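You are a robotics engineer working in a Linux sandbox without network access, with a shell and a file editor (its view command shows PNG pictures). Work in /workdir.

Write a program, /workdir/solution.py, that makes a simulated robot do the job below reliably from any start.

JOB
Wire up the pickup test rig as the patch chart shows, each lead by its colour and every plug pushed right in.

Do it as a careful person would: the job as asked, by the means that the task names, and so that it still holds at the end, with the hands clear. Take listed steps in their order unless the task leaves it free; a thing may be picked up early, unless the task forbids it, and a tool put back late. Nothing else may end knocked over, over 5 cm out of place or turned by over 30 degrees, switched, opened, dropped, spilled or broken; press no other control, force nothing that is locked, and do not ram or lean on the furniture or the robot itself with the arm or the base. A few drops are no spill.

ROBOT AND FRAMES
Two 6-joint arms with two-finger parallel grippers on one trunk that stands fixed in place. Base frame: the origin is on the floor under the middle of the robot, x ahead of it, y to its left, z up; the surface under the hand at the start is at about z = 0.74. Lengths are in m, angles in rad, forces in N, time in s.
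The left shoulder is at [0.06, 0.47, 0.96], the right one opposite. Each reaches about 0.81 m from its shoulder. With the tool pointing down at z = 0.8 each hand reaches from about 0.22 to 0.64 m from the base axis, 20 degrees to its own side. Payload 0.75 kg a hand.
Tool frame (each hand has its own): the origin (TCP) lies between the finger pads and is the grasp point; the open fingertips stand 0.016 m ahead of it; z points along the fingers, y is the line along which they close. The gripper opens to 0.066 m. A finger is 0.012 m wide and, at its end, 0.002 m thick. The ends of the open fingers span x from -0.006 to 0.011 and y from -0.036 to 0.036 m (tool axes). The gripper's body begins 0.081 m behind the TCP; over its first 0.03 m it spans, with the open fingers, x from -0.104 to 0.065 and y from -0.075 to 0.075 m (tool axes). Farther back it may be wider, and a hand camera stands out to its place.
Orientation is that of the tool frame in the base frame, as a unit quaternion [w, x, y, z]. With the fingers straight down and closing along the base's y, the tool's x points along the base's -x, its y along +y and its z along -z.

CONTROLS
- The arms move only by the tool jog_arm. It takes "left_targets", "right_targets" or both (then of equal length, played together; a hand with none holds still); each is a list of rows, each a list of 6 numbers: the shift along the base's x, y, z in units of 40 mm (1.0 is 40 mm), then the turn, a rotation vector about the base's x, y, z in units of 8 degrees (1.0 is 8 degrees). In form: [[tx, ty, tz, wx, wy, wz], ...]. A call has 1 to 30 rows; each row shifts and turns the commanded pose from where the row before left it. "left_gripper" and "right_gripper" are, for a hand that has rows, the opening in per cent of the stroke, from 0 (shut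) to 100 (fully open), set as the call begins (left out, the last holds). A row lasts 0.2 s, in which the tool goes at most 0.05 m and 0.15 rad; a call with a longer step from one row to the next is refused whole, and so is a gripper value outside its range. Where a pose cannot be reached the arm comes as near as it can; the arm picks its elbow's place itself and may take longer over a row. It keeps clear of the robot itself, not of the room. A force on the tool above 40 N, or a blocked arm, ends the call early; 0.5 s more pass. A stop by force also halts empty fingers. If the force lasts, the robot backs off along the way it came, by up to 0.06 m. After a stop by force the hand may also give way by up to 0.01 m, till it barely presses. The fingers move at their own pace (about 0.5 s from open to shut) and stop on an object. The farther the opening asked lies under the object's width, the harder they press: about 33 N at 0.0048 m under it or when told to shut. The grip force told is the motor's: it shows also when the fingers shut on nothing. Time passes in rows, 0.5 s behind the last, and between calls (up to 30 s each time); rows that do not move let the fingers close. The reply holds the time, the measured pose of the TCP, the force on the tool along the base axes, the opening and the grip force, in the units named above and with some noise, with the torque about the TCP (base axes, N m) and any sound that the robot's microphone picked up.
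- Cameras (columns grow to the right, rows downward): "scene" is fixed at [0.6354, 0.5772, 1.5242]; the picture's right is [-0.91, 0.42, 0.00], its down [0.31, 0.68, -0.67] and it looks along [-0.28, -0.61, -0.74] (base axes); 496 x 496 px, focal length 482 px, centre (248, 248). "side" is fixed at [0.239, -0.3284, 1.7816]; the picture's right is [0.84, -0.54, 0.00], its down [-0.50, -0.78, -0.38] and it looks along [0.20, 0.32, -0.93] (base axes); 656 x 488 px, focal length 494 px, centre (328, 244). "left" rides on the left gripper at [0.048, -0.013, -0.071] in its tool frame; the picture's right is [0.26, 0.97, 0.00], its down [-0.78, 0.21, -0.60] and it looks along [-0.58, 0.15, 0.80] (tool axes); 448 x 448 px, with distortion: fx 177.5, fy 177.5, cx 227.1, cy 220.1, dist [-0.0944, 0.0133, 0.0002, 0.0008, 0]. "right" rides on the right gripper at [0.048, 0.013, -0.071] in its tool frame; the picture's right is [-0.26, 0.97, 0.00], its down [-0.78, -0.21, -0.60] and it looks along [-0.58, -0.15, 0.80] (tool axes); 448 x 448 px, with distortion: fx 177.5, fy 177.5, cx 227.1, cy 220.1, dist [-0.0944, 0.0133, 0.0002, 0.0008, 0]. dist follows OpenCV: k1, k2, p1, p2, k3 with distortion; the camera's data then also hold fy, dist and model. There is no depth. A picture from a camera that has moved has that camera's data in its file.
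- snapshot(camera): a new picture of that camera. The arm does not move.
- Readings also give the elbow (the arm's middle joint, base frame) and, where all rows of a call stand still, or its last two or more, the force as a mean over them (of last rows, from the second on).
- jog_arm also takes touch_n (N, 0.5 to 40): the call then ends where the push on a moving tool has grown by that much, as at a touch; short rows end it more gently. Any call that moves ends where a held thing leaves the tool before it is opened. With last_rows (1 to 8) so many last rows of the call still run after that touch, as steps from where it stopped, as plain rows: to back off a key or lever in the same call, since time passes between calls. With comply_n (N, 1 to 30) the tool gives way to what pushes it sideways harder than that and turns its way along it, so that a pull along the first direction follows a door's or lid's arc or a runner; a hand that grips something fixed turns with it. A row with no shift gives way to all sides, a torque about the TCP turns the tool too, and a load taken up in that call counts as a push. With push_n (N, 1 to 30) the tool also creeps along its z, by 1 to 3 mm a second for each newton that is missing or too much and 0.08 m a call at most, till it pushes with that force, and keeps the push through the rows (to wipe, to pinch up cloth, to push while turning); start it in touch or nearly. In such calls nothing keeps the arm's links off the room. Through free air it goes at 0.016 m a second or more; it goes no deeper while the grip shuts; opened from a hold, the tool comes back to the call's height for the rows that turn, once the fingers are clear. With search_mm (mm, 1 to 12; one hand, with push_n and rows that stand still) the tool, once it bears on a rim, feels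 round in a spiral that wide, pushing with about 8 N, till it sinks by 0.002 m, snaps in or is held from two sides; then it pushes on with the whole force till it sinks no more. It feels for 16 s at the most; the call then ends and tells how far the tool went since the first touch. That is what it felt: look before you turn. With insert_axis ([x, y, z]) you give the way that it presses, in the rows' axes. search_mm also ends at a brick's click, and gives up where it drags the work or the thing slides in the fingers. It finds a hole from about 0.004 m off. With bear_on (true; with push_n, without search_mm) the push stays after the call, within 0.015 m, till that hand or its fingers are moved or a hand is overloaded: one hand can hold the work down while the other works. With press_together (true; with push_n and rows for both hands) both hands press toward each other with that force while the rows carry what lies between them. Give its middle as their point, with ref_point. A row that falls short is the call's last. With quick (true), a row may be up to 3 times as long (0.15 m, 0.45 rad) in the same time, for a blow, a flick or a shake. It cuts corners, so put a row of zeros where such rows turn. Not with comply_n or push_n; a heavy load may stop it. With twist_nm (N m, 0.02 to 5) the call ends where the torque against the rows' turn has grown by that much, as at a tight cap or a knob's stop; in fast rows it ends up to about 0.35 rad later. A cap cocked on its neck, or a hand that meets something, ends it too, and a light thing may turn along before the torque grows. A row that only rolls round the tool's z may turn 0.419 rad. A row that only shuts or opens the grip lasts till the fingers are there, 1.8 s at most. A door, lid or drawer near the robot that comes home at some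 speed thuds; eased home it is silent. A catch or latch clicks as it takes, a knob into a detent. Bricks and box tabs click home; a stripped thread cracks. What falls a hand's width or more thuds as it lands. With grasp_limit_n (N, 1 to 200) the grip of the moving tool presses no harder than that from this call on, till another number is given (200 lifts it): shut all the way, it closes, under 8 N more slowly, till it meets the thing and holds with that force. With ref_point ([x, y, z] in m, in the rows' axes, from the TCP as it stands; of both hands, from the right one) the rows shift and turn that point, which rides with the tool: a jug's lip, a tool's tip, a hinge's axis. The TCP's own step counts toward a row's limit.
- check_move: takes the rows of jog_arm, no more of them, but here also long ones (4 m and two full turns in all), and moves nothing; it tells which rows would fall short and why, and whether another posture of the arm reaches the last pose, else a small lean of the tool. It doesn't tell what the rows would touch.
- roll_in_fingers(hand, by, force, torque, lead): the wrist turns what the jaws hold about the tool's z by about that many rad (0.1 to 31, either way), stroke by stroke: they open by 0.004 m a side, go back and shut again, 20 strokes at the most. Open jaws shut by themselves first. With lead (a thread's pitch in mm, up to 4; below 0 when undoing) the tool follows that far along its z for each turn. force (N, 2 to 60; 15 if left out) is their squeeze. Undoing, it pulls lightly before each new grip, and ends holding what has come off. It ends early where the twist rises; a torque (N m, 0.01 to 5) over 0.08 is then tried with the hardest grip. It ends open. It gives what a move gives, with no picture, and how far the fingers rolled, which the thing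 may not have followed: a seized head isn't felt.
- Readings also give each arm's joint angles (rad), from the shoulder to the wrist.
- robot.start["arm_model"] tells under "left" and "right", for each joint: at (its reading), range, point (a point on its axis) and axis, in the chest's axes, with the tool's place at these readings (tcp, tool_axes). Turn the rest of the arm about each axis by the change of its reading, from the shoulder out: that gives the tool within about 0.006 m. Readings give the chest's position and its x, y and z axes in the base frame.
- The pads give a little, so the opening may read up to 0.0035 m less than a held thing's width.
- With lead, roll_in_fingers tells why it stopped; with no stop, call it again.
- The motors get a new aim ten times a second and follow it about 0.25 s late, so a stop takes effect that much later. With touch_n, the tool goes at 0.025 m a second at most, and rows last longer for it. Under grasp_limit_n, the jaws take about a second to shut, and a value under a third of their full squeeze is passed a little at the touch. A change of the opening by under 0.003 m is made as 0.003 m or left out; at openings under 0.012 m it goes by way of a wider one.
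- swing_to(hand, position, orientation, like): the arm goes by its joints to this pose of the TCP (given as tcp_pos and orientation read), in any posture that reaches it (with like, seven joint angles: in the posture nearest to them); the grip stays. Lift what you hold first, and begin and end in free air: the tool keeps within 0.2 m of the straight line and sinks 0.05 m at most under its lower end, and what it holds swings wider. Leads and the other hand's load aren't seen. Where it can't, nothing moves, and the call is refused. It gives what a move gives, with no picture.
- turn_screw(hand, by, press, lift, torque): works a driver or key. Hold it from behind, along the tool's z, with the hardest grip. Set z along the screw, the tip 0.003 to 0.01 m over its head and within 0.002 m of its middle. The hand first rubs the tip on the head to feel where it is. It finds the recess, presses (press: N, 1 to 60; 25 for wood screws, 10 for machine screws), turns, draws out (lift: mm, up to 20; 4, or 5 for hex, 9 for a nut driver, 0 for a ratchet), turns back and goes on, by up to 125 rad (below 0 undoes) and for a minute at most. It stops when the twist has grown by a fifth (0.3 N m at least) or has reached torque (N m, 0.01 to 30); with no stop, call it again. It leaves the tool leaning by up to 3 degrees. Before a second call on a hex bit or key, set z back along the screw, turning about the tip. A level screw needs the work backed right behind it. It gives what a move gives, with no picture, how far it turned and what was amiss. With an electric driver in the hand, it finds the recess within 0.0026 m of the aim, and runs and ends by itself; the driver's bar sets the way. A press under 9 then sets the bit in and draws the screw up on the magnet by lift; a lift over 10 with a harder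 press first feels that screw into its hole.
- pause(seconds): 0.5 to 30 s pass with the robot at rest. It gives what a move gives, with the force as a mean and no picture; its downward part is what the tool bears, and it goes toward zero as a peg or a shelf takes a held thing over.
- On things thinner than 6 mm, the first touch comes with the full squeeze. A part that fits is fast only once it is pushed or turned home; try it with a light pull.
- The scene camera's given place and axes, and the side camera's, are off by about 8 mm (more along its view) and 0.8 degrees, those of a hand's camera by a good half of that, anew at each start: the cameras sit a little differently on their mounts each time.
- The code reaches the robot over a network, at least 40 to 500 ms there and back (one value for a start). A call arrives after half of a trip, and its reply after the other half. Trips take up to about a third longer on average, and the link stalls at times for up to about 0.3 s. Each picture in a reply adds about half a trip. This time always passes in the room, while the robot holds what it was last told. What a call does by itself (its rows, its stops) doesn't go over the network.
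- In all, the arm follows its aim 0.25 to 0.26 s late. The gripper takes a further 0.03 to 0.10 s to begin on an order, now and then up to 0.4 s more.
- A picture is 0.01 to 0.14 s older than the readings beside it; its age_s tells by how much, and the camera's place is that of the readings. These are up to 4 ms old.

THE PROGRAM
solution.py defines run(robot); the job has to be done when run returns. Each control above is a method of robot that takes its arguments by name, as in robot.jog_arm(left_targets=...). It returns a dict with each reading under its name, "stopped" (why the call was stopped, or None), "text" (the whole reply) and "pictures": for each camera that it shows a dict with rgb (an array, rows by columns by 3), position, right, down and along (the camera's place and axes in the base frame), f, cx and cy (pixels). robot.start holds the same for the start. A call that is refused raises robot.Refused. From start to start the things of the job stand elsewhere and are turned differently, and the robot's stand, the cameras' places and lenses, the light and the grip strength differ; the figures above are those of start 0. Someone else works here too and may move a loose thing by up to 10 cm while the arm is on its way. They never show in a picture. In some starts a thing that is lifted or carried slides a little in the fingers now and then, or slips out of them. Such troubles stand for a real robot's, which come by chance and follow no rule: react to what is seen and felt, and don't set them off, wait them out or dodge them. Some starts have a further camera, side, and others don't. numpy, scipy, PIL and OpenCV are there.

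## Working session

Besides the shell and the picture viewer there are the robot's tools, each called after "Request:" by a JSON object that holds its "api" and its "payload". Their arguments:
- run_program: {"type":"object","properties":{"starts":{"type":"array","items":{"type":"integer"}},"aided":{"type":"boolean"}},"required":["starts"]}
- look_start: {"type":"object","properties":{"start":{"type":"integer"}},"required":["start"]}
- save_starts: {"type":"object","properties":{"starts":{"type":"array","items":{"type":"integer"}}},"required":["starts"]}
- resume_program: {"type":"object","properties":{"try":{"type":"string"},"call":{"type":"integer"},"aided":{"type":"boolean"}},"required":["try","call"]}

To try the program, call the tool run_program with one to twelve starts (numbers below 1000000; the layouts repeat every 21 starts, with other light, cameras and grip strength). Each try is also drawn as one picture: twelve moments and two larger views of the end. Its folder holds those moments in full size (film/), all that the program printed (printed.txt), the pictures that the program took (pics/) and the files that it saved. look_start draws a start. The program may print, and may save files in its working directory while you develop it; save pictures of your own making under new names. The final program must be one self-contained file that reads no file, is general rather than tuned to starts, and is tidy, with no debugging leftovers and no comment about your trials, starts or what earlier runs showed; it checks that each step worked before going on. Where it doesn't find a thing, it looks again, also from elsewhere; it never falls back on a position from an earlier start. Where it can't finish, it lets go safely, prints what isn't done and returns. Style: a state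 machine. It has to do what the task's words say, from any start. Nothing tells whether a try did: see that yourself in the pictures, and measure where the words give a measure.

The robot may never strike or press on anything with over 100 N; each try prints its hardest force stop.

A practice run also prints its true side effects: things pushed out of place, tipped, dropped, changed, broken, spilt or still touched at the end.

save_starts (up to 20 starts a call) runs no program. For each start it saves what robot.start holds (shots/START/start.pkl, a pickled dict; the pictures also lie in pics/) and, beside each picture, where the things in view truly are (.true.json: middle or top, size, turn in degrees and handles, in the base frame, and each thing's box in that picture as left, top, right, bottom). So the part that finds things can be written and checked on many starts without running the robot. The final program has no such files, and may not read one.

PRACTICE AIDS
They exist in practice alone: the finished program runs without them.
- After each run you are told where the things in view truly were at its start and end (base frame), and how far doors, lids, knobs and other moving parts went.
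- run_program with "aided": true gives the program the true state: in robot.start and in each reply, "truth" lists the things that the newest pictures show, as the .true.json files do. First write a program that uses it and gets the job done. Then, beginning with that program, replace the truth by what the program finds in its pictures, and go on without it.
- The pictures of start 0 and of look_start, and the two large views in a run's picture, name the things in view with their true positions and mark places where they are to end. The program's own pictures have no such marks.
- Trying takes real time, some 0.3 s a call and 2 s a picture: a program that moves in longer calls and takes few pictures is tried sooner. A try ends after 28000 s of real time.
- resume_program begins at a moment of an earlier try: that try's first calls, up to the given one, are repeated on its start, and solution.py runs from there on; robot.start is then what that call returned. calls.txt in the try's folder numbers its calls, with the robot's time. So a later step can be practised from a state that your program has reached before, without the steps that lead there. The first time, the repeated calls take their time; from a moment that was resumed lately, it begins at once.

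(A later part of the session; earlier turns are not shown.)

```bash
cd /workdir && cat src/c_arm.py src/d_room.py
```

```text
# ---------------------------------------------------------------- the arms

UPPER_ARM = np.array([0.0596, 0.0, 0.3])
FOREARM, HAND = 0.3, 0.1997
ROW_SHIFT, ROW_TURN = 0.04, rad(8)
JOINT_STIFFNESS = np.array([43.0, 265.0, 227.0, 30.0, 65.0, 10.0])
STROKE = 0.066


class Setback(Exception):
    """A step did not go as planned."""


def finger_sections():
    """Along a finger: z in the tool frame, half its breadth and its thickness."""
    z = np.array([0.015, 0.007, -0.002, -0.013, -0.025, -0.038, -0.052, -0.066])
    return z, np.interp(-z, [-0.016, 0.038, 0.052], [0.006, 0.027, 0.02]), np.minimum(0.002 + 0.44 * (0.015 - z), 0.026)


@lru_cache(None)
def hand_spheres(width, side):
    """Rows of x, y, z and radius in the tool frame, with a margin that grows from the fingertips back."""
    rows = [(k * (half - thick / 2), sign * (width + thick) / 2, z, thick / 2 + 0.07 * (0.015 - z))
            for z, half, thick in zip(*finger_sections()) for k in (-1, 0, 1) for sign in (-1, 1)]
    rows += [(0, y, -0.083, 0.027) for y in np.linspace(-0.06, 0.06, 7)]
    rows += [(x, y, z, 0.023) for x, z in ((-0.098, -0.111), (-0.078, -0.122)) for y in (-0.012, 0.012)]
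    rows += [(-0.05, 0, -0.12, 0.022), (-0.012, 0, -0.11, 0.034), (0, 0, -0.15, 0.042), (0, 0, -0.2, 0.04)]
    rows += [(0.054, 0.013 * side, -0.079, 0.015), (0.034, 0.013 * side, -0.083, 0.01)]
    return np.array(rows)


class Arm:
    """One arm: its calibrated kinematics, and moves that allow for the joints' friction.

    Joint vectors and poses are the true ones, that is the readings with the offsets added.
    """

    def __init__(self, link, name):
        self.link, self.name = link, name
        model = link.reading["arm_model"][name]
        self.side = np.sign(model["axis"][0][2])
        self.shoulder = np.array(model["point"][1]) + np.round(link.reading["chest position"], 2)
        self.limits = np.delete(model["range"], 2, 0).T
        self.offsets, self.mount_error = np.zeros(6), np.zeros(6)
        self.lag, self.aim, self.sent = np.zeros(6), None, None
        self.pin_error = np.array([-0.0004, 0, 0.0004])
        place, axes = self.read_pose()
        camera = Camera(link.reading["pictures"][name]).in_frame(place, axes)
        self.mount = camera.place, camera.axes

    def chain(self, q):
        """A point on each joint's axis, the axes, and the tool's pose."""
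        waist = rot_z(self.side * q[0])
        upper = waist @ rot_y(q[1])
        elbow = self.shoulder + upper @ UPPER_ARM
        fore = upper @ rot_y(q[2])
        wrist = elbow + fore[:, 2] * FOREARM
        rolled = fore @ rot_z(self.side * q[3])
        axes = rolled @ rot_y(q[4]) @ rot_z(self.side * q[5])
        points = np.array([self.shoulder, self.shoulder, elbow, wrist, wrist, wrist])
        spins = np.array([self.side * UP, waist[:, 1], waist[:, 1],
                          self.side * fore[:, 2], rolled[:, 1], self.side * axes[:, 2]])
        return points, spins, wrist + axes[:, 2] * HAND, axes

    def forward(self, q):
        return self.chain(q)[2:]

    def jacobian(self, q):
        points, spins, place, _ = self.chain(q)
        return np.c_[np.cross(spins, place - points), spins].T

    def inverse(self, place, axes, near=None):
        """The joints for a tool pose, or None; with near, on the wrist's branch nearest to it."""
        reach = place - axes[:, 2] * HAND - self.shoulder
        upper, crook = norm(UPPER_ARM), np.arctan2(UPPER_ARM[0], UPPER_ARM[2])
        cosine = (reach @ reach - upper ** 2 - FOREARM ** 2) / (2 * upper * FOREARM)
        if abs(cosine) > 1:
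            return None
        waist, bend = np.arctan2(reach[1], reach[0]), np.arccos(cosine)
        lift = np.arctan2(norm(reach[:2]), reach[2]) - np.arctan2(FOREARM * np.sin(bend), upper + FOREARM * cosine)
        m = (rot_z(waist) @ rot_y(lift + bend)).T @ axes
        q = np.array([self.side * waist, lift - crook, bend + crook, self.side * np.arctan2(m[1, 2], m[0, 2]),
                      np.arccos(np.clip(m[2, 2], -1, 1)), self.side * np.arctan2(m[2, 1], -m[2, 0])])
        if near is None:
            return q
        flipped = np.r_[q[:3], q[3] + np.pi, -q[4], q[5] + np.pi]
        return min((near + wrap(each - near) for each in (q, flipped)), key=lambda each: norm(each - near))

    def slack(self, q):
        """How far the joints are from their stops, the stretched arm and the straight wrist."""
        if q is None:
            return -1.0
        return min((q - self.limits[0]).min(), (self.limits[1] - q).min(), q[2] - 0.4, abs(q[4]) - 0.1)

    def reading(self, what):
        return self.link.reading[f"{self.name}_{what}"]

    def read_pose(self):
        quaternion = np.roll(self.reading("orientation"), -1)
        return np.array(self.reading("tcp_pos")), Rotation.from_quat(quaternion).as_matrix()

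    def read_joints(self, pose=None):
        """The joint readings, sharpened by the steadier reading of the tool's pose."""
        q = raw = np.delete(self.reading("joint angles"), 2)
        place, axes = pose or self.read_pose()
        weights = np.repeat([5.0, 0.3], 3)
        for _ in range(2):
            at, turned = self.forward(q)
            jacobian = self.jacobian(q) * weights[:, None]
            error = np.r_[place - at, rotvec(axes @ turned.T)] * weights
            q = q + np.linalg.solve(jacobian.T @ jacobian + np.eye(6), jacobian.T @ error + raw - q)
        return q

    @property
    def joints(self):
        return self.read_joints() + self.offsets

    @property
    def pose(self):
        return self.forward(self.joints)

    def camera_pose(self, q, mount_error=None):
        error = self.mount_error if mount_error is None else mount_error
        place, axes = self.forward(q)
        return place + axes @ (self.mount[0] + error[:3]), axes @ rot(error[3:]) @ self.mount[1]

    def look(self):
        """A picture from the hand, with the camera's calibrated place; its joints are the read ones."""
        picture = self.link.call("snapshot", camera=self.name)["pictures"][self.name]
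        given = Camera(picture)
        axes = given.axes @ self.mount[1].T
        q = self.read_joints((given.place - axes @ self.mount[0], axes))
        camera = Camera(picture, *self.camera_pose(q + self.offsets))
        camera.arm, camera.joints = self, q
        camera.fingers = self.finger_outlines(*self.forward(q + self.offsets))
        return camera

    def finger_outlines(self, place, axes):
        width = self.reading("gripper_width")
        corners = np.array([(k * half, width / 2 + out * thick, z) for z, half, thick in zip(*finger_sections())
                            for k in (-1, 0, 1) for out in (0, 1)])
        return [place + (corners * [1, sign, 1]) @ axes.T for sign in (-1, 1)]

    def load(self, q):
        """The torque of the arm's own weight on the shoulder and the elbow."""
        points, spins, place, _ = self.chain(q)
        masses = ((0.8, (points[1] + points[2]) / 2), (0.9, (points[2] + points[3]) / 2), (0.7, (points[3] + place) / 2))
        return [sum(9.81 * m * np.cross(UP, at - points[j]) @ spins[j] for m, at in masses[j - 1:]) for j in (1, 2)]

    def friction(self, q):
        """How far each joint's command runs ahead of it in a slow move."""
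        shoulder, elbow = np.abs(self.load(q))
        return np.array([2.4, 9.5 + 1.1 * shoulder, 2.8 + elbow, 2.0, 5.5, 2.0]) / 1000

    def command(self, q, lag):
        shoulder, elbow = self.load(q)
        sag = np.array([0, 0.002 * (shoulder - 6), 0.011 * (elbow - 1.3), 0, -0.012, 0])
        return self.forward(q - self.offsets + lag - sag)

    def send(self, poses, still=0, opening=None, **options):
        """Commands these poses, one a row; tells whether a touch ended the move."""
        rows = []
        for place, axes in poses:
            shift, turn = place - self.sent[0], rotvec(axes @ self.sent[1].T)
            parts = int(max(norm(shift) / 0.048, norm(turn) / 0.145)) + 1
            rows += [list(np.r_[shift / ROW_SHIFT, turn / ROW_TURN] / parts)] * parts
            self.sent = place, axes
        rows += [[0.0] * 6] * still
        if opening is not None:
            options[f"{self.name}_gripper"] = opening
        for first in range(0, len(rows), 30):
            reply = self.link.call("jog_arm", **{f"{self.name}_targets": rows[first:first + 30]}, **options)
            if reply["stopped"] or "out of reach" in reply["text"]:
                self.lag = np.zeros(6)
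                if "touch_n" in options and "as much as was asked" in str(reply["stopped"]):
                    return True
                raise Setback(reply["stopped"] or "a pose was out of reach")
        return False

    def head(self, before, goal):
        """Takes goal as the aim, and lets the command of each joint that has to move run ahead by its friction."""
        self.lag = np.where(abs(goal - before) > 2e-4, np.sign(goal - before) * self.friction(goal), self.lag)
        self.aim = goal

    def follow(self, path, again=False, **options):
        """Runs through joint vectors. With again it goes on from the last command, so that a move repeats exactly."""
        if not again:
            self.aim = self.joints
            self.sent = self.command(self.aim, self.lag)
        poses = []
        for goal in path:
            self.head(self.aim, goal)
            poses.append(self.command(goal, self.lag))
        return self.send(poses, **options)

    def press(self, path, forces, point):
        """Commands each joint vector of path, and as much beyond it as it takes to push with its force at point."""
        poses = []
        for before, goal, force in zip([path[0], *path], path, forces):
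            points, spins = self.chain(goal)[:2]
            self.head(before, goal)
            poses.append(self.command(goal, self.lag + np.cross(spins, point - points) @ force / JOINT_STIFFNESS))
        self.send(poses, still=1)

    def grip(self, opening):
        self.follow([], still=4, opening=opening)
        return self.reading("gripper_width")

    def placed(self, q, place):
        """Joints that put the tool at place with the wrist bent as in q, or None."""
        q = q.copy()
        for _ in range(12):
            error = place - self.forward(q)[0]
            if norm(error) < 2e-4:
                return q
            step = np.linalg.lstsq(self.jacobian(q)[:3, :3], error, rcond=None)[0]
            q[:3] += step / max(1, norm(step) / 0.3)
        return None

    def spaced(self, start, goal, step):
        """Evenly spaced joint vectors from start to goal, the start left out."""
        probes = [self.forward(q) for q in np.linspace(start, goal, 5)]
        longest = max(max(norm(b[0] - a[0]) / step, norm(rotvec(b[1] @ a[1].T)) / 0.13) for a, b in zip(probes, probes[1:]))
        count = int(max(4 * longest, abs(goal - start).max() / 0.15)) + 1
        return list(np.linspace(start, goal, count + 1)[1:])

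    def blend(self, start, goal, step):
        """Like spaced, but with the tool on a straight line as far as the arm reaches it."""
        path, ends = self.spaced(start, goal, step), (self.forward(start)[0], self.forward(goal)[0])
        line = [self.placed(q, place) for q, place in zip(path, np.linspace(*ends, len(path) + 1)[1:])]
        return line if all(self.slack(q) > -0.05 for q in line) else path

    def line(self, start, place, axes=None, step=0.02):
        """Joint vectors that carry the tool along a line, turning evenly, or None where that is out of reach."""
        p0, r0 = self.forward(start)
        turn = np.zeros(3) if axes is None else rotvec(axes @ r0.T)
        count = int(max(norm(place - p0) / step, norm(turn) / 0.12)) + 1
        path = [start]
        for share in np.arange(1, count + 1) / count:
            q = self.inverse(p0 + share * (place - p0), rot(share * turn) @ r0, path[-1])
            if self.slack(q) < -0.05:
                return None
            path.append(q)
        return path[1:]

    def move(self, place, axes=None, step=0.02, **options):
        path = self.line(self.joints, place, axes, step)
        if path is None:
            raise Setback("a straight move was out of reach")
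        return self.follow(path, **options)

    def locate(self, point):
        place, axes = self.pose
        return place + axes @ point

    def spheres(self, q, width, cargo=()):
        """Centres and radii of spheres that cover the hand, the forearm and the cargo, given in the tool frame."""
        points, _, place, axes = self.chain(q)
        hand = np.vstack([hand_spheres(round(width, 3), self.side), *cargo])
        forearm = np.linspace(points[3], points[2], 6)[1:]
        return np.r_[place + hand[:, :3] @ axes.T, forearm], np.r_[hand[:, 3], [0.04] * 5]


class Approach:
    """A straight way in for a point of the tool, starting back behind its goal.

    The hand swivels a little about that point on the way, so that no joint sticks. The way then repeats
    closely, and each pass aims off by what the one before it missed.
    """

    def __init__(self, arm, axes, point, back):
        self.arm, self.axes, self.point, self.back = arm, axes, point, back
        self.bias, self.miss, self.passes = np.zeros(3), np.zeros(3), 0
        inverse = np.linalg.pinv(arm.jacobian(arm.joints))
        swivels = [twist * UP + 0.045 * heading(k * np.pi / 6) for twist in (-0.09, -0.05, 0.05, 0.09) for k in range(12)]
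        rates = abs(np.array([np.r_[back - np.cross(swivel, axes @ point), swivel] for swivel in swivels]) @ inverse.T)
        self.swivel = swivels[np.argmax(np.minimum(rates.min(1), 0.025) - 0.02 * rates.max(1))]

    def glide(self, goal, shares):
        """Passes through these shares of the way, 1 being its start and 0 the goal; returns how far off it ends."""
        arm, path = self.arm, [self.arm.joints]
        for share in shares:
            axes = rot(share * self.swivel) @ self.axes
            path.append(arm.inverse(goal + self.bias + share * self.back - axes @ self.point, axes, path[-1]))
            if path[-1] is None:
                raise Setback("an approach was out of reach")
        arm.follow(path[1:], again=self.passes > 0, still=1)
        return goal + shares[-1] * self.back - arm.locate(self.point)

    def line_up(self, goal, share, good):
        """Repeats the way as far as share, till good accepts the miss."""
        for _ in range(5):
            self.bias += np.clip(self.miss * (0.9 if self.passes == 1 else 0.7), -0.005, 0.005)
            self.miss = self.glide(goal, [1, *np.linspace(1, share, 5)])
            self.passes += 1
            if good(self.miss):
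                break
        return self.miss


class Link:
    """The robot, with its newest readings."""

    def __init__(self, robot):
        self.robot, self.reading = robot, dict(robot.start)
        self.snaps = 0

    def call(self, control, **arguments):
        reply = getattr(self.robot, control)(**arguments)
        self.reading.update({key: value for key, value in reply.items() if key != "pictures"})
        self.snaps += "snap" in str(reply.get("heard"))
        return reply


class Calibration:
    """Joint offsets, camera mounts and the rig's pose, fitted to the hands' views of the panel."""

    SPREAD = np.r_[0.03, 0.015, 0.015, 0.06, 0.04, 0.06, [0.005] * 3, [0.008] * 3]
    MODEL_NOISE = np.diag(np.repeat([0.0003, 0.0012], 3) ** 2)

    def __init__(self, arms, table):
        self.arms, self.views = arms, []
        self.rig = np.array([0.5, -0.07, table + RIG_HEIGHT, 0.0])
        self.panel_z = self.rig[2]

    def on_panel(self, camera, rig=None):
        rig = self.rig if rig is None else rig
        return camera.in_frame(rig[:3], rot_z(rig[3]))

    def to_base(self, point):
        return self.rig[:3] + rot_z(self.rig[3]) @ point

    def follow_rig(self, camera):
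        """Checks the rig's place in a picture that should show it well; tells whether it has moved."""
        expected = self.on_panel(camera)
        near = norm(LINE_POINTS - expected.place, axis=1) < 0.3
        if (expected.sees(LINE_POINTS, 20) & near).sum() < 120 or expected.place[2] < 0.09:
            return False
        found = track_panel(expected, (), (0.004, 0.01))
        for rig in () if found else search_panel(camera, self.rig[2])[:12:3]:
            found = found or track_panel(self.on_panel(camera, rig), (12, 5), (0.004, 0.02))
        if not found:
            return False
        seen, turn = found[0], camera.axes @ found[0].axes.T
        spot = np.r_[seen.place[:2].clip(-RIG_HALF, RIG_HALF), 0]
        yaw, there = np.arctan2(turn[1, 0], turn[0, 0]), camera.place + turn @ (spot - seen.place)
        if norm((there - self.to_base(spot))[:2]) < 0.004 and abs(yaw - self.rig[3]) < 0.02:
            return False
        self.rig = np.r_[(there - rot_z(yaw) @ spot)[:2], self.rig[2], yaw]
        return True

    def count(self, arm):
        return sum(view[0] is arm for view in self.views)

    def add(self, arm, camera):
        """Takes a picture into the fit; tells whether it showed the panel."""
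        known = self.count(arm)
        guesses = [self.rig] if known else search_panel(camera, self.rig[2])[:12:3]
        for rig in guesses:
            reaches = (28, 12, 5) if known < 3 else (12, 5)
            found = track_panel(self.on_panel(camera, rig), reaches, (0.01, 0.06))
            if found:
                if not self.views:
                    self.rig = rig
                seen, information = found
                weight = np.linalg.cholesky(np.linalg.inv(np.linalg.inv(information) + self.MODEL_NOISE)).T
                self.views.append((arm, camera.joints, seen.place, seen.axes, weight))
                self.fit()
                return True
        return False

    def fit(self):
        def residuals(x):
            turn, errors = rot_z(x[3]), [x[4:] / np.tile(self.SPREAD, len(self.arms)), [(x[2] - self.panel_z) / 0.004]]
            for arm, q, place, axes, weight in self.views:
                own = x[4:].reshape(-1, 12)[self.arms.index(arm)]
                at, turned = arm.camera_pose(q + own[:6], own[6:])
                errors.append(weight @ np.r_[(at - x[:3]) @ turn - place, rotvec(turn.T @ turned @ axes.T)])
            return np.concatenate(errors)

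        start = np.concatenate([self.rig] + [np.r_[arm.offsets, arm.mount_error] for arm in self.arms])
        result = least_squares(residuals, start, loss="soft_l1", f_scale=3, x_scale=0.01, ftol=1e-4)
        self.rig = result.x[:4]
        for arm, own in zip(self.arms, result.x[4:].reshape(-1, 12)):
            arm.offsets, arm.mount_error = own[:6], own[6:]
        return result


# ---------------------------------------------------------------- the room

class Boxes:
    """Named boxes, each given by its middle, its axes and its half sizes."""

    def __init__(self):
        self.boxes = {}

    def put(self, name, middle, axes, half):
        self.boxes[name] = np.asarray(middle, float), axes, np.asarray(half, float)

    def distance(self, points, without=()):
        """How far each point is from the nearest box; below zero inside one."""
        boxes = [box for name, box in self.boxes.items() if name not in without]
        if not boxes:
            return np.ones(len(points))
        middles, axes, halves = (np.array(column) for column in zip(*boxes))
        beyond = abs((points - middles[:, None]) @ axes) - halves[:, None]
        return (norm(np.maximum(beyond, 0), axis=-1) + np.minimum(beyond.max(-1), 0)).min(0)

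    def corners(self, name):
        middle, axes, half = self.boxes[name]
        return middle + (np.array(list(product((-1, 1), repeat=3))) * half) @ axes.T


class Room:
    """What the hands have to keep clear of: hard things, and the space where plugged-in cords stand."""

    def __init__(self, table):
        self.hard, self.soft = Boxes(), Boxes()
        self.hard.put("stand", (-0.2, 0, 0.79), np.eye(3), (0.375, 0.7, 0.05))
        for side in (-1, 1):
            self.hard.put(f"wall {side}", (0.6, 0.71 * side, 1), np.eye(3), (0.42, 0.1, 0.5))
        self.update(np.array([0.5, -0.07, table + RIG_HEIGHT, 0.0]), {})

    def update(self, rig, plugged):
        """Places the rig and the plugs that stand in it."""
        self.origin, self.axes, self.yaw, self.table = rig[:3], rot_z(rig[3]), rig[3], rig[2] - RIG_HEIGHT
        self.plugged = plugged
        self.hard.put("table", (0.6, 0, self.table - 0.1), np.eye(3), (1, 1, 0.1))
        self.hard.put("rig", self.to_base((0, 0, -RIG_HEIGHT / 2)), self.axes, (*RIG_HALF, RIG_HEIGHT / 2))
        self.hard.put("pickups", self.to_base((0.07, 0, 0.009)), self.axes, (0.022, 0.185, 0.009))
        for number, place in enumerate(TRIMMERS):
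            self.hard.put(f"trimmer {number}", self.to_base((*place, 0.003)), self.axes, (0.005, 0.005, 0.003))
        for name in SOCKETS:
            self.hard.boxes.pop(name, None)
            self.soft.boxes.pop(name, None)
            if name in plugged:
                self.hard.put(name, self.socket(name) + 0.02 * UP, self.axes, (0.006, 0.006, 0.02))
                self.soft.put(name, self.socket(name) + 0.06 * UP, self.axes, (0.03, 0.03, 0.06))

    def with_plug(self, socket, colour):
        """The room as it will be with one more plug in."""
        room = deepcopy(self)
        room.update(np.r_[self.origin, self.yaw], {**self.plugged, socket: colour})
        return room

    def to_base(self, point):
        return self.origin + np.asarray(point) @ self.axes.T

    def to_panel(self, point):
        return (point - self.origin) @ self.axes

    def socket(self, name):
        return self.to_base((*SOCKETS[name], 0))

    def level(self, point):
        """The height of the surface under a point."""
        return self.table + RIG_HEIGHT * (abs(self.to_panel(point)[..., :2]) < RIG_HALF).all(-1)

    def clearance(self, arm, q, width, without=(), cargo=()):
        centres, radii = arm.spheres(q, width, cargo)
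        return (self.hard.distance(centres, without) - radii).min()

    def intrusion(self, arm, q, width, without=()):
        """How deep the hand is among the cords, summed over its spheres."""
        centres, radii = arm.spheres(q, width)
        return np.maximum(radii - self.soft.distance(centres, without), 0).sum()

    def in_sight(self, eye, target):
        return self.hard.distance(np.linspace(eye, target, 30)[:-2], SOCKETS).min() > 0

    def route(self, arm, start, goal, width, step, cargo=(), allowed=None):
        """The best of some paths that rise, cross over and come down again, or None."""
        p0, p1 = arm.forward(start)[0], arm.forward(goal)[0]
        least = min(self.clearance(arm, q, width, (), cargo) for q in (start, goal))
        routes = []
        for rise in (None, 0.0, 0.025, 0.05, 0.09, 0.14, 0.2):
            stops = [start, goal]
            if rise is not None:
                height = max(p0[2], p1[2]) + rise
                stops[1:1] = [arm.placed(q, np.r_[p[:2], height]) for q, p in ((start, p0), (goal, p1))]
            if any(arm.slack(q) < -0.05 for q in stops[1:-1]):
                continue
            path = [q for a, b in zip(stops, stops[1:]) if abs(a - b).max() > 1e-3 for q in arm.blend(a, b, step)] or [goal]
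            if allowed and not all(allowed(q) for q in path):
                continue
            if min(self.clearance(arm, q, width, (), cargo) for q in path) >= min(least - 0.002, 0.012):
                intrusion = sum(self.intrusion(arm, q, width) for q in path)
                routes.append((len(path) + 40 * intrusion, path))
                if intrusion == 0:
                    break
        return min(routes, key=lambda route: route[0])[1] if routes else None

    def viewpoint(self, arm, target, distances, slant_cost=None):
        """Joints from which the hand's camera has a free view of target, or None.

        slant_cost rates the direction from target to the camera.
        """
        here, poses = arm.joints, []
        slants = [UP] + [unit(UP + lean * heading(k * np.pi / 4)) for lean in (0.3, 0.6, 1.0) for k in range(8)]
        for distance, slant in product(distances, slants):
            eye = target + distance * slant
            cost = 8 * distance + (slant_cost(slant) if slant_cost else 2 * (1 - slant[2]))
            if not self.in_sight(eye, target):
                continue
            for k in range(12):
                across = unit(np.cross(slant, heading(k * np.pi / 6)))
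                axes = np.c_[np.cross(across, -slant), across, -slant] @ rot_y(0.2)
                q = arm.inverse(eye - axes @ arm.mount[0], axes)
                if arm.slack(q) > 0.15:
                    poses.append((cost + 0.25 * norm(q - here), q))
        best_cost, best = np.inf, None
        for cost, q in sorted(poses, key=lambda pose: pose[0]):
            if cost > best_cost:
                break
            if self.clearance(arm, q, STROKE) > 0.02 and norm(arm.forward(q)[0] - target) > 0.05:
                cost += 10 * self.intrusion(arm, q, STROKE)
                if cost < best_cost:
                    best_cost, best = cost, q
        return best
```

```bash
cd /workdir && cat src/g_plans.py src/dev.py
```

```text
# ---------------------------------------------------------------- plans

GRIP_ALONG = -0.0015
PICK_OPENING, RELEASE_OPENING = 38, 32
DIRECT_TILTS = rad(np.array([42, 32, 22, 37, 47, 27, 52]))
ROLLS = rad(np.array(sorted(range(-165, 181, 15), key=abs)))
CORD_REACH = 0.205
HOVER = 0.02
HANG_DROP, HANG_AHEAD = 0.185, 0.035


class Grasp:
    """How a hand takes a plug: with the fingers tilted toward its pin, and the camera on the pin's side unless flipped.

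    With a skew the hand stands askew to the plug, which turns to the fingers as they shut.
    """

    def __init__(self, arm, tilt, flipped=False, deeper=0.0, skew=0.0):
        self.arm, self.tilt, self.flipped, self.skew = arm, tilt, flipped, skew
        self.opening = PICK_OPENING + 32 * abs(skew)
        self.turn = rot_y(tilt) @ rot_z(np.pi * flipped)
        self.point = (0.016 + 0.006 * abs(np.tan(tilt)) - 0.006 / np.cos(tilt)) * UP - deeper * self.turn[2]
        self.held = Plug(self.point - GRIP_ALONG * self.turn[0], self.turn[0], across=self.turn[1])

    def squared(self):
        return Grasp(self.arm, self.tilt, self.flipped) if self.skew else self

    def pose(self, plug):
        axes = plug.axes @ rot_z(self.skew) @ self.turn
        return plug.at(GRIP_ALONG) - axes @ self.point, axes

    def joints(self, room, plug, margin=0.0005):
        """The joints at the grasp and before it, or None where the hand does not get there."""
        place, axes = self.pose(plug)
        if axes[2, 2] > -0.3:
            return None
        shifts = 0.001 * UP - 0.0025 * plug.axes[:, 2], 0.005 * UP - 0.03 * axes[:, 2]
        low, high = (self.arm.inverse(place + shift, axes) for shift in shifts)
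        if min(self.arm.slack(low), self.arm.slack(high)) < 0.06 + 10 * margin or abs(low - high).max() > 0.7:
            return None
        if any(room.clearance(self.arm, q, self.opening / 100 * STROKE) < margin for q in (low, high)):
            return None
        return low, high

    def options(self, room, plug):
        """The plug, rolled to each side from which this grasp gets at it, with the joints there."""
        for roll in ROLLS:
            rolled = plug.rolled(roll)
            poses = self.joints(room, rolled)
            if poses:
                yield rolled, poses[0]


def upright(held, yaw):
    """Tool axes that point the held plug straight down, the fingers toward yaw."""
    axes = leaning(yaw, np.arctan2(held.direction[0], held.direction[2]))
    return rot(np.cross(axes @ held.direction, -UP)) @ axes


class Planner:
    """Rates the ways of bringing a plug to one socket; anchor is the socket that its other end is in, if any."""

    def __init__(self, room, arms, socket, anchor, noise):
        self.room, self.arms, self.socket, self.anchor, self.noise = room, arms, socket, anchor, noise
        self.cord_root = None if anchor is None else room.socket(anchor) + 0.034 * UP
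        grasps = [Grasp(arm, tilt) for tilt, arm in product(DIRECT_TILTS, arms)]
        ways = [(grasp, self.insertion(grasp.arm, grasp.held)) for grasp in grasps]
        self.direct_grasps = [(grasp, way[0] + 3 * abs(grasp.tilt - DIRECT_TILTS[0])) for grasp, way in ways if way]
        self.least_cost = min((cost for _, cost in self.direct_grasps), default=10)

    def insertion(self, arm, held):
        """The cost and the fingers' yaw of the best way to put a held plug into the socket, or None."""
        room, socket, ways, width = self.room, self.socket, [], RELEASE_OPENING / 100 * STROKE
        for turn in rad(np.arange(-90, 121, 7.5)):
            axes = upright(held, room.yaw + turn)
            place = room.socket(socket) - axes @ held.at(PIN_TIP)
            poses = [arm.inverse(place + shift, axes) for shift in (-PIN_LENGTH * UP, HOVER * UP, -0.04 * axes[:, 2])]
            if min(map(arm.slack, poses)) < 0.06 or np.ptp(poses, axis=0).max() > 0.8:
                continue
            if any(room.clearance(arm, q, width, [socket]) < 0.001 for q in poses):
                continue
            seated = poses[0]
            beside = room.clearance(arm, seated, width, ["rig", socket])
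            cost = (0.3 * abs(turn) + 2 * max(0.6 - seated[4], 0) + 2 * max(1.1 - seated[2], 0) + 60 * max(0.012 - beside, 0)
                    + 2 * max(0.3 - arm.slack(seated), 0) + 4 * room.intrusion(arm, seated, width, [socket]))
            ways.append((cost + self.noise(), room.yaw + turn))
        return min(ways, default=None)

    def grasp_cost(self, grasp, plug, q, view=None):
        """How awkward, tight and crowded a grasp is."""
        room, arm, width = self.room, grasp.arm, grasp.opening / 100 * STROKE
        place, axes = grasp.pose(plug)
        fingers = np.array(list(product((-0.006, 0, 0.006), np.array([-1.25, -1, 1, 1.25]) * width / 2, [0.013])))
        cost = (0.5 * np.arccos(-axes[2, 2]) + 0.5 * abs(plug.axes[2, 1]) + 2 * max(0.3 - arm.slack(q), 0)
                + 60 * max(0.012 - room.clearance(arm, q, width, ["table", "rig"]), 0)
                + 4 * room.intrusion(arm, q, width, [self.anchor]))
        if view:
            cost += 4 * view.clutter(place + fingers @ axes.T) + 3 * (1 - plug.score)
        if self.anchor:
            t = np.linspace(0.15, 0.9, 12)[:, None]
            handles = (plug.at(PLUG_TAIL), plug.at(PLUG_TAIL - 0.1), self.cord_root + 0.1 * UP, self.cord_root)
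            cord = sum(weight * t ** k * (1 - t) ** (3 - k) * handle for k, (weight, handle) in enumerate(zip((1, 3, 3, 1), handles)))
            centres, radii = arm.spheres(q, width)
            cost += 8 * np.maximum(radii + 0.004 - norm(cord[:, None] - centres, axis=2), 0).max(1).sum()
        return cost + self.noise()

    def direct_ways(self, plug, view):
        """Cost, grasp and rolled plug for each way that leads straight into the socket."""
        return [(cost + self.grasp_cost(grasp, rolled, q, view), grasp, rolled, None)
                for grasp, cost in self.direct_grasps for rolled, q in grasp.options(self.room, plug)]

    def deepest(self, grasp, plug):
        """The same grasp with the plug as far between the pads as there is room for, since it holds better so."""
        for deeper in (0.005, 0.0025):
            other = Grasp(grasp.arm, grasp.tilt, deeper=deeper)
            if other.joints(self.room, plug, 0.004) and self.insertion(other.arm, other.held):
                return other
        return grasp

    def effort(self, plug):
        """About what it would cost to take a plug that lay so, and to put it in."""
        grasps = [(grasp, cost) for grasp, cost in self.direct_grasps if grasp.tilt in DIRECT_TILTS[:3]]
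        return min([cost + self.grasp_cost(grasp, *option) for grasp, cost in grasps
                    for option in islice(grasp.options(self.room, plug), 1)] + [6])

    def resting_places(self):
        """Poses in front of the rig in which to leave a plug so that it can be taken for the socket; best first."""
        room, places = self.room, []
        if self.anchor:
            anchor = room.socket(self.anchor)
            for (x, dip), y, swing in product(((-0.145, 0.7), (-0.17, 0.2)), np.arange(-0.135, 0.14, 0.045), (-0.9, 0, 0.9)):
                tip = room.to_base((x, y, 0.005 - RIG_HEIGHT))
                direction = np.cos(dip) * rot_z(swing) @ unit((tip - anchor) * (1, 1, 0)) - np.sin(dip) * UP
                plug = Plug(tip - PIN_TIP * direction, direction)
                cord = np.linspace(anchor, plug.at(PLUG_TAIL), 12) * (1, 1, 0) + (anchor[2] + 0.03) * UP
                crowding = 30 * max(0.035 - room.hard.distance(cord, ["table", "rig", "trimmer 0", "trimmer 1", self.anchor]).min(), 0)
                if norm(plug.at(PLUG_TAIL) - self.cord_root) < CORD_REACH - 0.02:
                    places.append((crowding + 4 * abs(y - SOCKETS[self.anchor][1]) + 0.3 * abs(swing), plug))
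        else:
            for x, y, way in product((-0.155, -0.175), np.arange(-0.27, 0.3, 0.06), (1, -1)):
                plug = Plug(room.to_base((x, y, PLUG_RADIUS + 0.004 - RIG_HEIGHT)), heading(room.yaw + way * rad(85)))
                places.append((abs(y - SOCKETS[self.socket][1]), plug))
        rated = []
        for cost, plug in places:
            if min(plug.at(PIN_TIP)[0], plug.at(-0.05)[0]) > 0.25:
                flat = Plug(np.r_[plug.middle[:2], room.table + PLUG_RADIUS], heading(plug.yaw))
                likely = [Plug(each.middle, rot_z(turn) @ each.direction) for each, turn in ((flat, -0.35), (flat, 0.35), (plug, 0))]
                rated.append((cost + np.mean([self.effort(each) for each in likely]), plug))
        say('places', [(round(c, 1), np.round(room.to_panel(p.middle)[:2] * 1000).tolist()) for c, p in sorted(rated, key=lambda place: place[0])[:5]])
        return [plug for _, plug in sorted(rated, key=lambda place: place[0])]

    def rest_for(self, grasp, places):
        """The first of these places that a grasp can reach, with its rank, or None."""
        for rank, place in enumerate(places):
            for rolled, _ in grasp.options(self.room, place):
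                return rank, rolled
        return None

    def indirect_ways(self, plugs, view):
        """Cost, grasp, rolled plug and resting place for each way of moving a plug to where it can be taken better."""
        places, ways = self.resting_places(), []
        for skews in ((0,), (-0.7, -0.35, 0.35, 0.7), (-0.95, 0.95)):
            for arm, tilt, flipped, skew in product(self.arms, rad(np.arange(-45, 46, 15)), (False, True), skews):
                grasp = Grasp(arm, tilt, flipped, skew=skew)
                options = [option for plug in plugs for option in grasp.options(self.room, plug)]
                rest = options and self.rest_for(grasp.squared(), places)
                for rolled, q in options if rest else ():
                    cost = self.grasp_cost(grasp, rolled, q, view) + 0.08 * rest[0] + 0.3 * abs(tilt) + abs(skew)
                    ways.append((cost, grasp, rolled, rest[1]))
            if ways:
                break
        return ways


# ---------------------------------------------------------------- putting a plug in

PECKS = np.array([(0, 0), (-1.7, 0), (1.7, 0), (-3.4, 0), (0.6, 1.5), (-0.6, -1.5), (3.4, 0), (-1.4, 1.5), (1.4, -1.5),
                  (-5.1, 0), (2.6, 1.5), (-2.6, -1.5), (5.1, 0)]) / 1000
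TWIST = rad(2.5)
PROBES = ((5, 1, 0, 0.0009), (7, 1, 1, 0.0018), (8, 1, 1.5, 0.0025), (9, 1, 2, 0.003), (12, 2, 3, 0.0033))
PUSHES = ((9, 1, 0), (17, 1, 0), (19, 3, 2), (20, 3, 3), (22, 3, 4), (24, 3, 4))


class Insertion:
    """A held plug's way into the socket at hole, with the fingers toward yaw.

    The plug can topple in the fingers, and then binds in the socket. So the hand is kept over centre as it pushes.
    """

    def __init__(self, arm, held, yaw, hole):
        self.arm, self.yaw, self.hole, self.frame = arm, yaw, hole, rot_z(yaw)
        self.targets = [hole + self.frame[:, :2] @ offset for offset in PECKS]
        self.floors, self.snaps, self.toppled = [0.0], arm.link.snaps, 0.0
        self.hold(held)
        self.approach = Approach(arm, self.axes, self.tip, 0.016 * UP)
        self.settle()

    def hold(self, held):
        self.held, self.axes = held, upright(held, self.yaw)
        self.tip, self.grip = (held.at(along) + self.arm.pin_error for along in (PIN_TIP, GRIP_ALONG))

    def settle(self):
        """Starts a push from where the hand stands."""
        self.centre, self.force, self.trim, self.lean = self.arm.locate(self.grip), np.zeros(3), np.zeros(3), 0.06

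    @property
    def depth(self):
        return self.hole[2] - self.arm.locate(self.tip)[2] - np.median(self.floors)

    @property
    def snapped(self):
        return self.arm.link.snaps > self.snaps

    @property
    def inside(self):
        return self.snapped or self.depth > 0.005

    def press(self, force, twists=0, sway=0):
        """Bears down on the pin, twisting it to and fro so many times, and swaying forth and back with a force."""
        arm, here, forward = self.arm, self.arm.locate(self.grip), self.frame[:, 0]
        behind = np.clip((self.centre - here) @ forward / 0.044, -0.05, 0.05)
        self.lean = np.clip(self.lean + behind, -0.1, 0.15)
        goal, path = np.r_[self.centre[:2], here[2] - 0.0015], [arm.aim]
        shares = np.linspace(0, 1, 8 * twists + 1) if twists else np.zeros(2)
        for share in shares:
            axes = rot(self.trim + TWIST * np.sin(2 * np.pi * twists * share) * UP) @ self.axes
            path.append(arm.inverse(goal - axes @ self.grip, axes, path[-1]))
            if path[-1] is None:
                raise Setback("the push was out of reach")
        before, self.force = self.force, force * ((self.lean + behind) * forward - UP)
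        ramp = np.minimum(np.arange(1, len(shares) + 1) / min(len(shares), 3), 1)[:, None]
        forces = before + ramp * (self.force - before) + sway * np.sin(2 * np.pi * shares)[:, None] * forward
        arm.press(path[1:], forces, arm.locate(self.tip))
        self.trim = np.clip(self.trim + 0.5 * rotvec(self.axes @ arm.pose[1].T) * (1, 1, 0), -0.03, 0.03)
        say('push', force, twists, round(self.force @ forward, 1), sway, 'at', np.round((arm.locate(self.grip) - self.hole) @ self.frame * 1000 - (0, 0, 27.5), 1), 'rot', np.round(np.degrees(rotvec(arm.pose[1] @ self.axes.T)) @ self.frame, 1), np.round(arm.reading('force') @ self.frame), self.snapped, DIAG(arm))

    def ease(self):
        """Takes the load off where the hand stands."""
        self.arm.lag = np.zeros(6)
        self.arm.press([self.arm.joints] * 3, np.outer((0.6, 0.3, 0), self.force), self.arm.locate(self.tip))

    def topple(self, drift):
        """Allows for the plug's turn in the fingers where the hand has drifted forward with the pin standing still."""
        angle = np.sign(drift) * max(abs(drift) - 0.0005, 0) / (PIN_TIP - GRIP_ALONG)
        self.toppled += angle
        if abs(self.toppled) > rad(12):
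            raise Setback("the plug has turned in the fingers")
        direction = unit(self.held.direction - angle * self.frame[:, 0] @ self.axes)
        self.hold(Plug(self.held.at(GRIP_ALONG) - GRIP_ALONG * direction, direction, across=self.held.axes[:, 1]))
        self.approach.axes, self.approach.point = self.axes, self.tip

    def peck(self):
        """Sets the pin down at the next spot; tells whether it went into the socket there."""
        if not self.targets:
            raise Setback("the pin did not find the socket")
        arm, frame, floor = self.arm, self.frame, np.median(self.floors)
        target = self.targets.pop(0)
        goal = target - (floor + 0.003) * UP
        miss = self.approach.line_up(goal, 0.36, lambda miss: (abs(miss @ frame) < (0.001, 0.0008, 0.0015)).all())
        self.approach.glide(goal, (0.27, 0.18, 0.09, 0))
        say('peck', np.round((target - self.hole) @ frame * 1000, 1), self.approach.passes, 'miss', np.round(miss @ frame * 1000, 1), 'at', np.round((arm.locate(self.tip) - self.hole) @ frame * 1000, 1), 'toppled', round(np.degrees(self.toppled), 1))
        self.targets = [other for other in self.targets if norm((other - target + miss)[:2]) > 0.0007]
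        landing = arm.locate(self.tip)
        self.settle()
        self.press(4)
        for force, twists, sway, least in PROBES:
            if least < self.depth < 0.0055:
                self.press(force, twists, sway)
            else:
                break
        drift = (arm.locate(self.tip) - landing) @ frame[:, 0]
        if self.inside:
            self.centre = (self.centre + arm.locate(self.grip)) / 2
            error = (self.centre - self.hole) * (1, 1, 0)
            say('PINERR', arm.name, np.round(error @ frame * 1000, 1), 'drift', round(drift * 1000, 1), 'learnt', np.round(arm.pin_error @ self.axes.T @ frame * 1000, 1), 'pecks', len(self.floors))
            arm.pin_error = arm.pin_error - 0.25 * np.clip(error @ self.axes, -0.0015, 0.0015)
            return True
        self.floors.append(self.depth + floor)
        self.topple(drift)
        return False

    def push(self):
        """Twists the plug in under a growing push, till it snaps home or the fingers slide."""
        for force, twists, sway in PUSHES:
            if self.snapped or not 0.004 < self.depth < 0.0165:
                break
            self.press(force, twists, sway)
        self.ease()

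# ---- development harness
import pickle as _pk, os as _os, time as _tm
np.set_printoptions(precision=4,suppress=True,linewidth=200)
def say(*a):
    with open('log.txt','a') as f: print(f'[{Rec.n}]',*a,file=f)
class Rec:
    n=0
    def __init__(s,robot): s._r=robot; s.start=robot.start; s.Refused=robot.Refused
    def __getattr__(s,name):
        def f(**k):
            if _tm.time()-_t0>LIMIT: say('REAL TIME LIMIT'); raise SystemExit
            r=getattr(s._r,name)(**k); Rec.n+=1
            with open('calls.pkl','ab') as o: _pk.dump((Rec.n,name,k,{a:b for a,b in r.items() if a!='pictures'}),o)
            return r
        return f
def checkpoint(obj,link,tag=''):
    r=link.robot; link.robot=None
    _os.makedirs('ck',exist_ok=True); _pk.dump(obj,open(f'ck/{Rec.n}.pkl','wb')); link.robot=r; say('checkpoint',tag)
def keep(cam,tag,**extra):
    extra['armname']=cam.arm.name
    _os.makedirs('views',exist_ok=True)
    _pk.dump(dict(picture=cam.picture,place=cam.place,axes=cam.axes,**extra),open(f'views/{Rec.n:04d}_{tag}.pkl','wb'))
    cv2.imwrite(f'views/{Rec.n:04d}_{tag}.png',cam.rgb[...,::-1])
import sys as _sys, types as _ty
_m=_ty.ModuleType('sol'); _sys.modules['sol']=_m
def _register():
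    for k,v in list(globals().items()):
        if isinstance(v,type) and v.__module__==__name__: v.__module__='sol'; setattr(_m,k,v)
def restore(robot,path):
    _register()
    obj=_pk.load(open(path,'rb')); link=obj[0]; link.robot=Rec(robot); Rec.n=int(_os.path.basename(path)[:-4]); return obj
def shot(link,c,tag=''):
    cv2.imwrite(f'views/{Rec.n+1:04d}_{c}{tag}.png',link.call('snapshot',camera=c)['pictures'][c]['rgb'][...,::-1])
def show(job,p):
    return f'<{np.round(job.room.to_panel(p.middle)*1000,1)} yaw {np.degrees(wrap(p.yaw-job.room.yaw)):.0f} dip {np.degrees(p.dip):.1f} s {p.score:.2f}>'
LIMIT=600;DIAGNOSE=True
STOP=lambda job,state:False
def trace(job,state):
    global JOB; JOB=job
    say('==',state.__name__,job.colour,job.socket,job.arm.name,'t',job.link.reading['clock'],'real',round(_tm.time()-_t0),'cpu',round(_tm.process_time()),_tm.strftime('%H:%M:%S'))
    if state.__name__ in ('read_chart','survey','choose','carry','aim','regrip','lay_down','finish'):
        _register();l=job.link;r=l.robot;l.robot=None;l.reading.pop('pictures',None);v=job.views;job.views=None
        _os.makedirs('ck',exist_ok=True);_pk.dump((l,job,state.__name__),open(f'ck/{Rec.n}.pkl','wb'));l.robot=r;job.views=v
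    if STOP(job,state): raise SystemExit
_t0=_tm.time()
def begin(robot,ck=None):
    _register()
    try:
        if ck:
            l,job,state=restore(robot,'/workdir/runs/'+ck);job.run(getattr(job,state))
        else:
            job=Job(Rec(robot));job.run(job.start)
    except SystemExit: pass
    except Exception:
        import traceback;say(traceback.format_exc())

def DIAG(arm): return ''
def diag(arm):
    cam=arm.look();f=track_panel(JOB.calibration.on_panel(cam),(),(0.002,0.01))
    if not f: return 'lost'
    T=cam.axes@f[0].axes.T;ins=JOB.insertion
    hole=cam.place+T@(np.r_[SOCKETS[JOB.socket],0]-f[0].place)
    return f'dhole {np.round((hole-ins.hole)@ins.frame*1000,1)} drot {np.round(np.degrees(rotvec(T@JOB.room.axes.T))@ins.frame,1)}'
def truth(arm):
    r=arm.link.call('snapshot',camera=arm.name); ins=JOB.insertion
    cv2.imwrite(f'views/{Rec.n:04d}_push.png',r['pictures'][arm.name]['rgb'][...,::-1])
    t=r.get('truth'); t=t if isinstance(t,list) else t.get('things')
    p=min((x for x in t if x['name']==JOB.colour+' plug'),key=lambda x:norm(np.array(x['centre'])-ins.hole),default=None)
    return p and (p['centre'],p['tilt'],p['yaw'],p['foot_top_z'])
```

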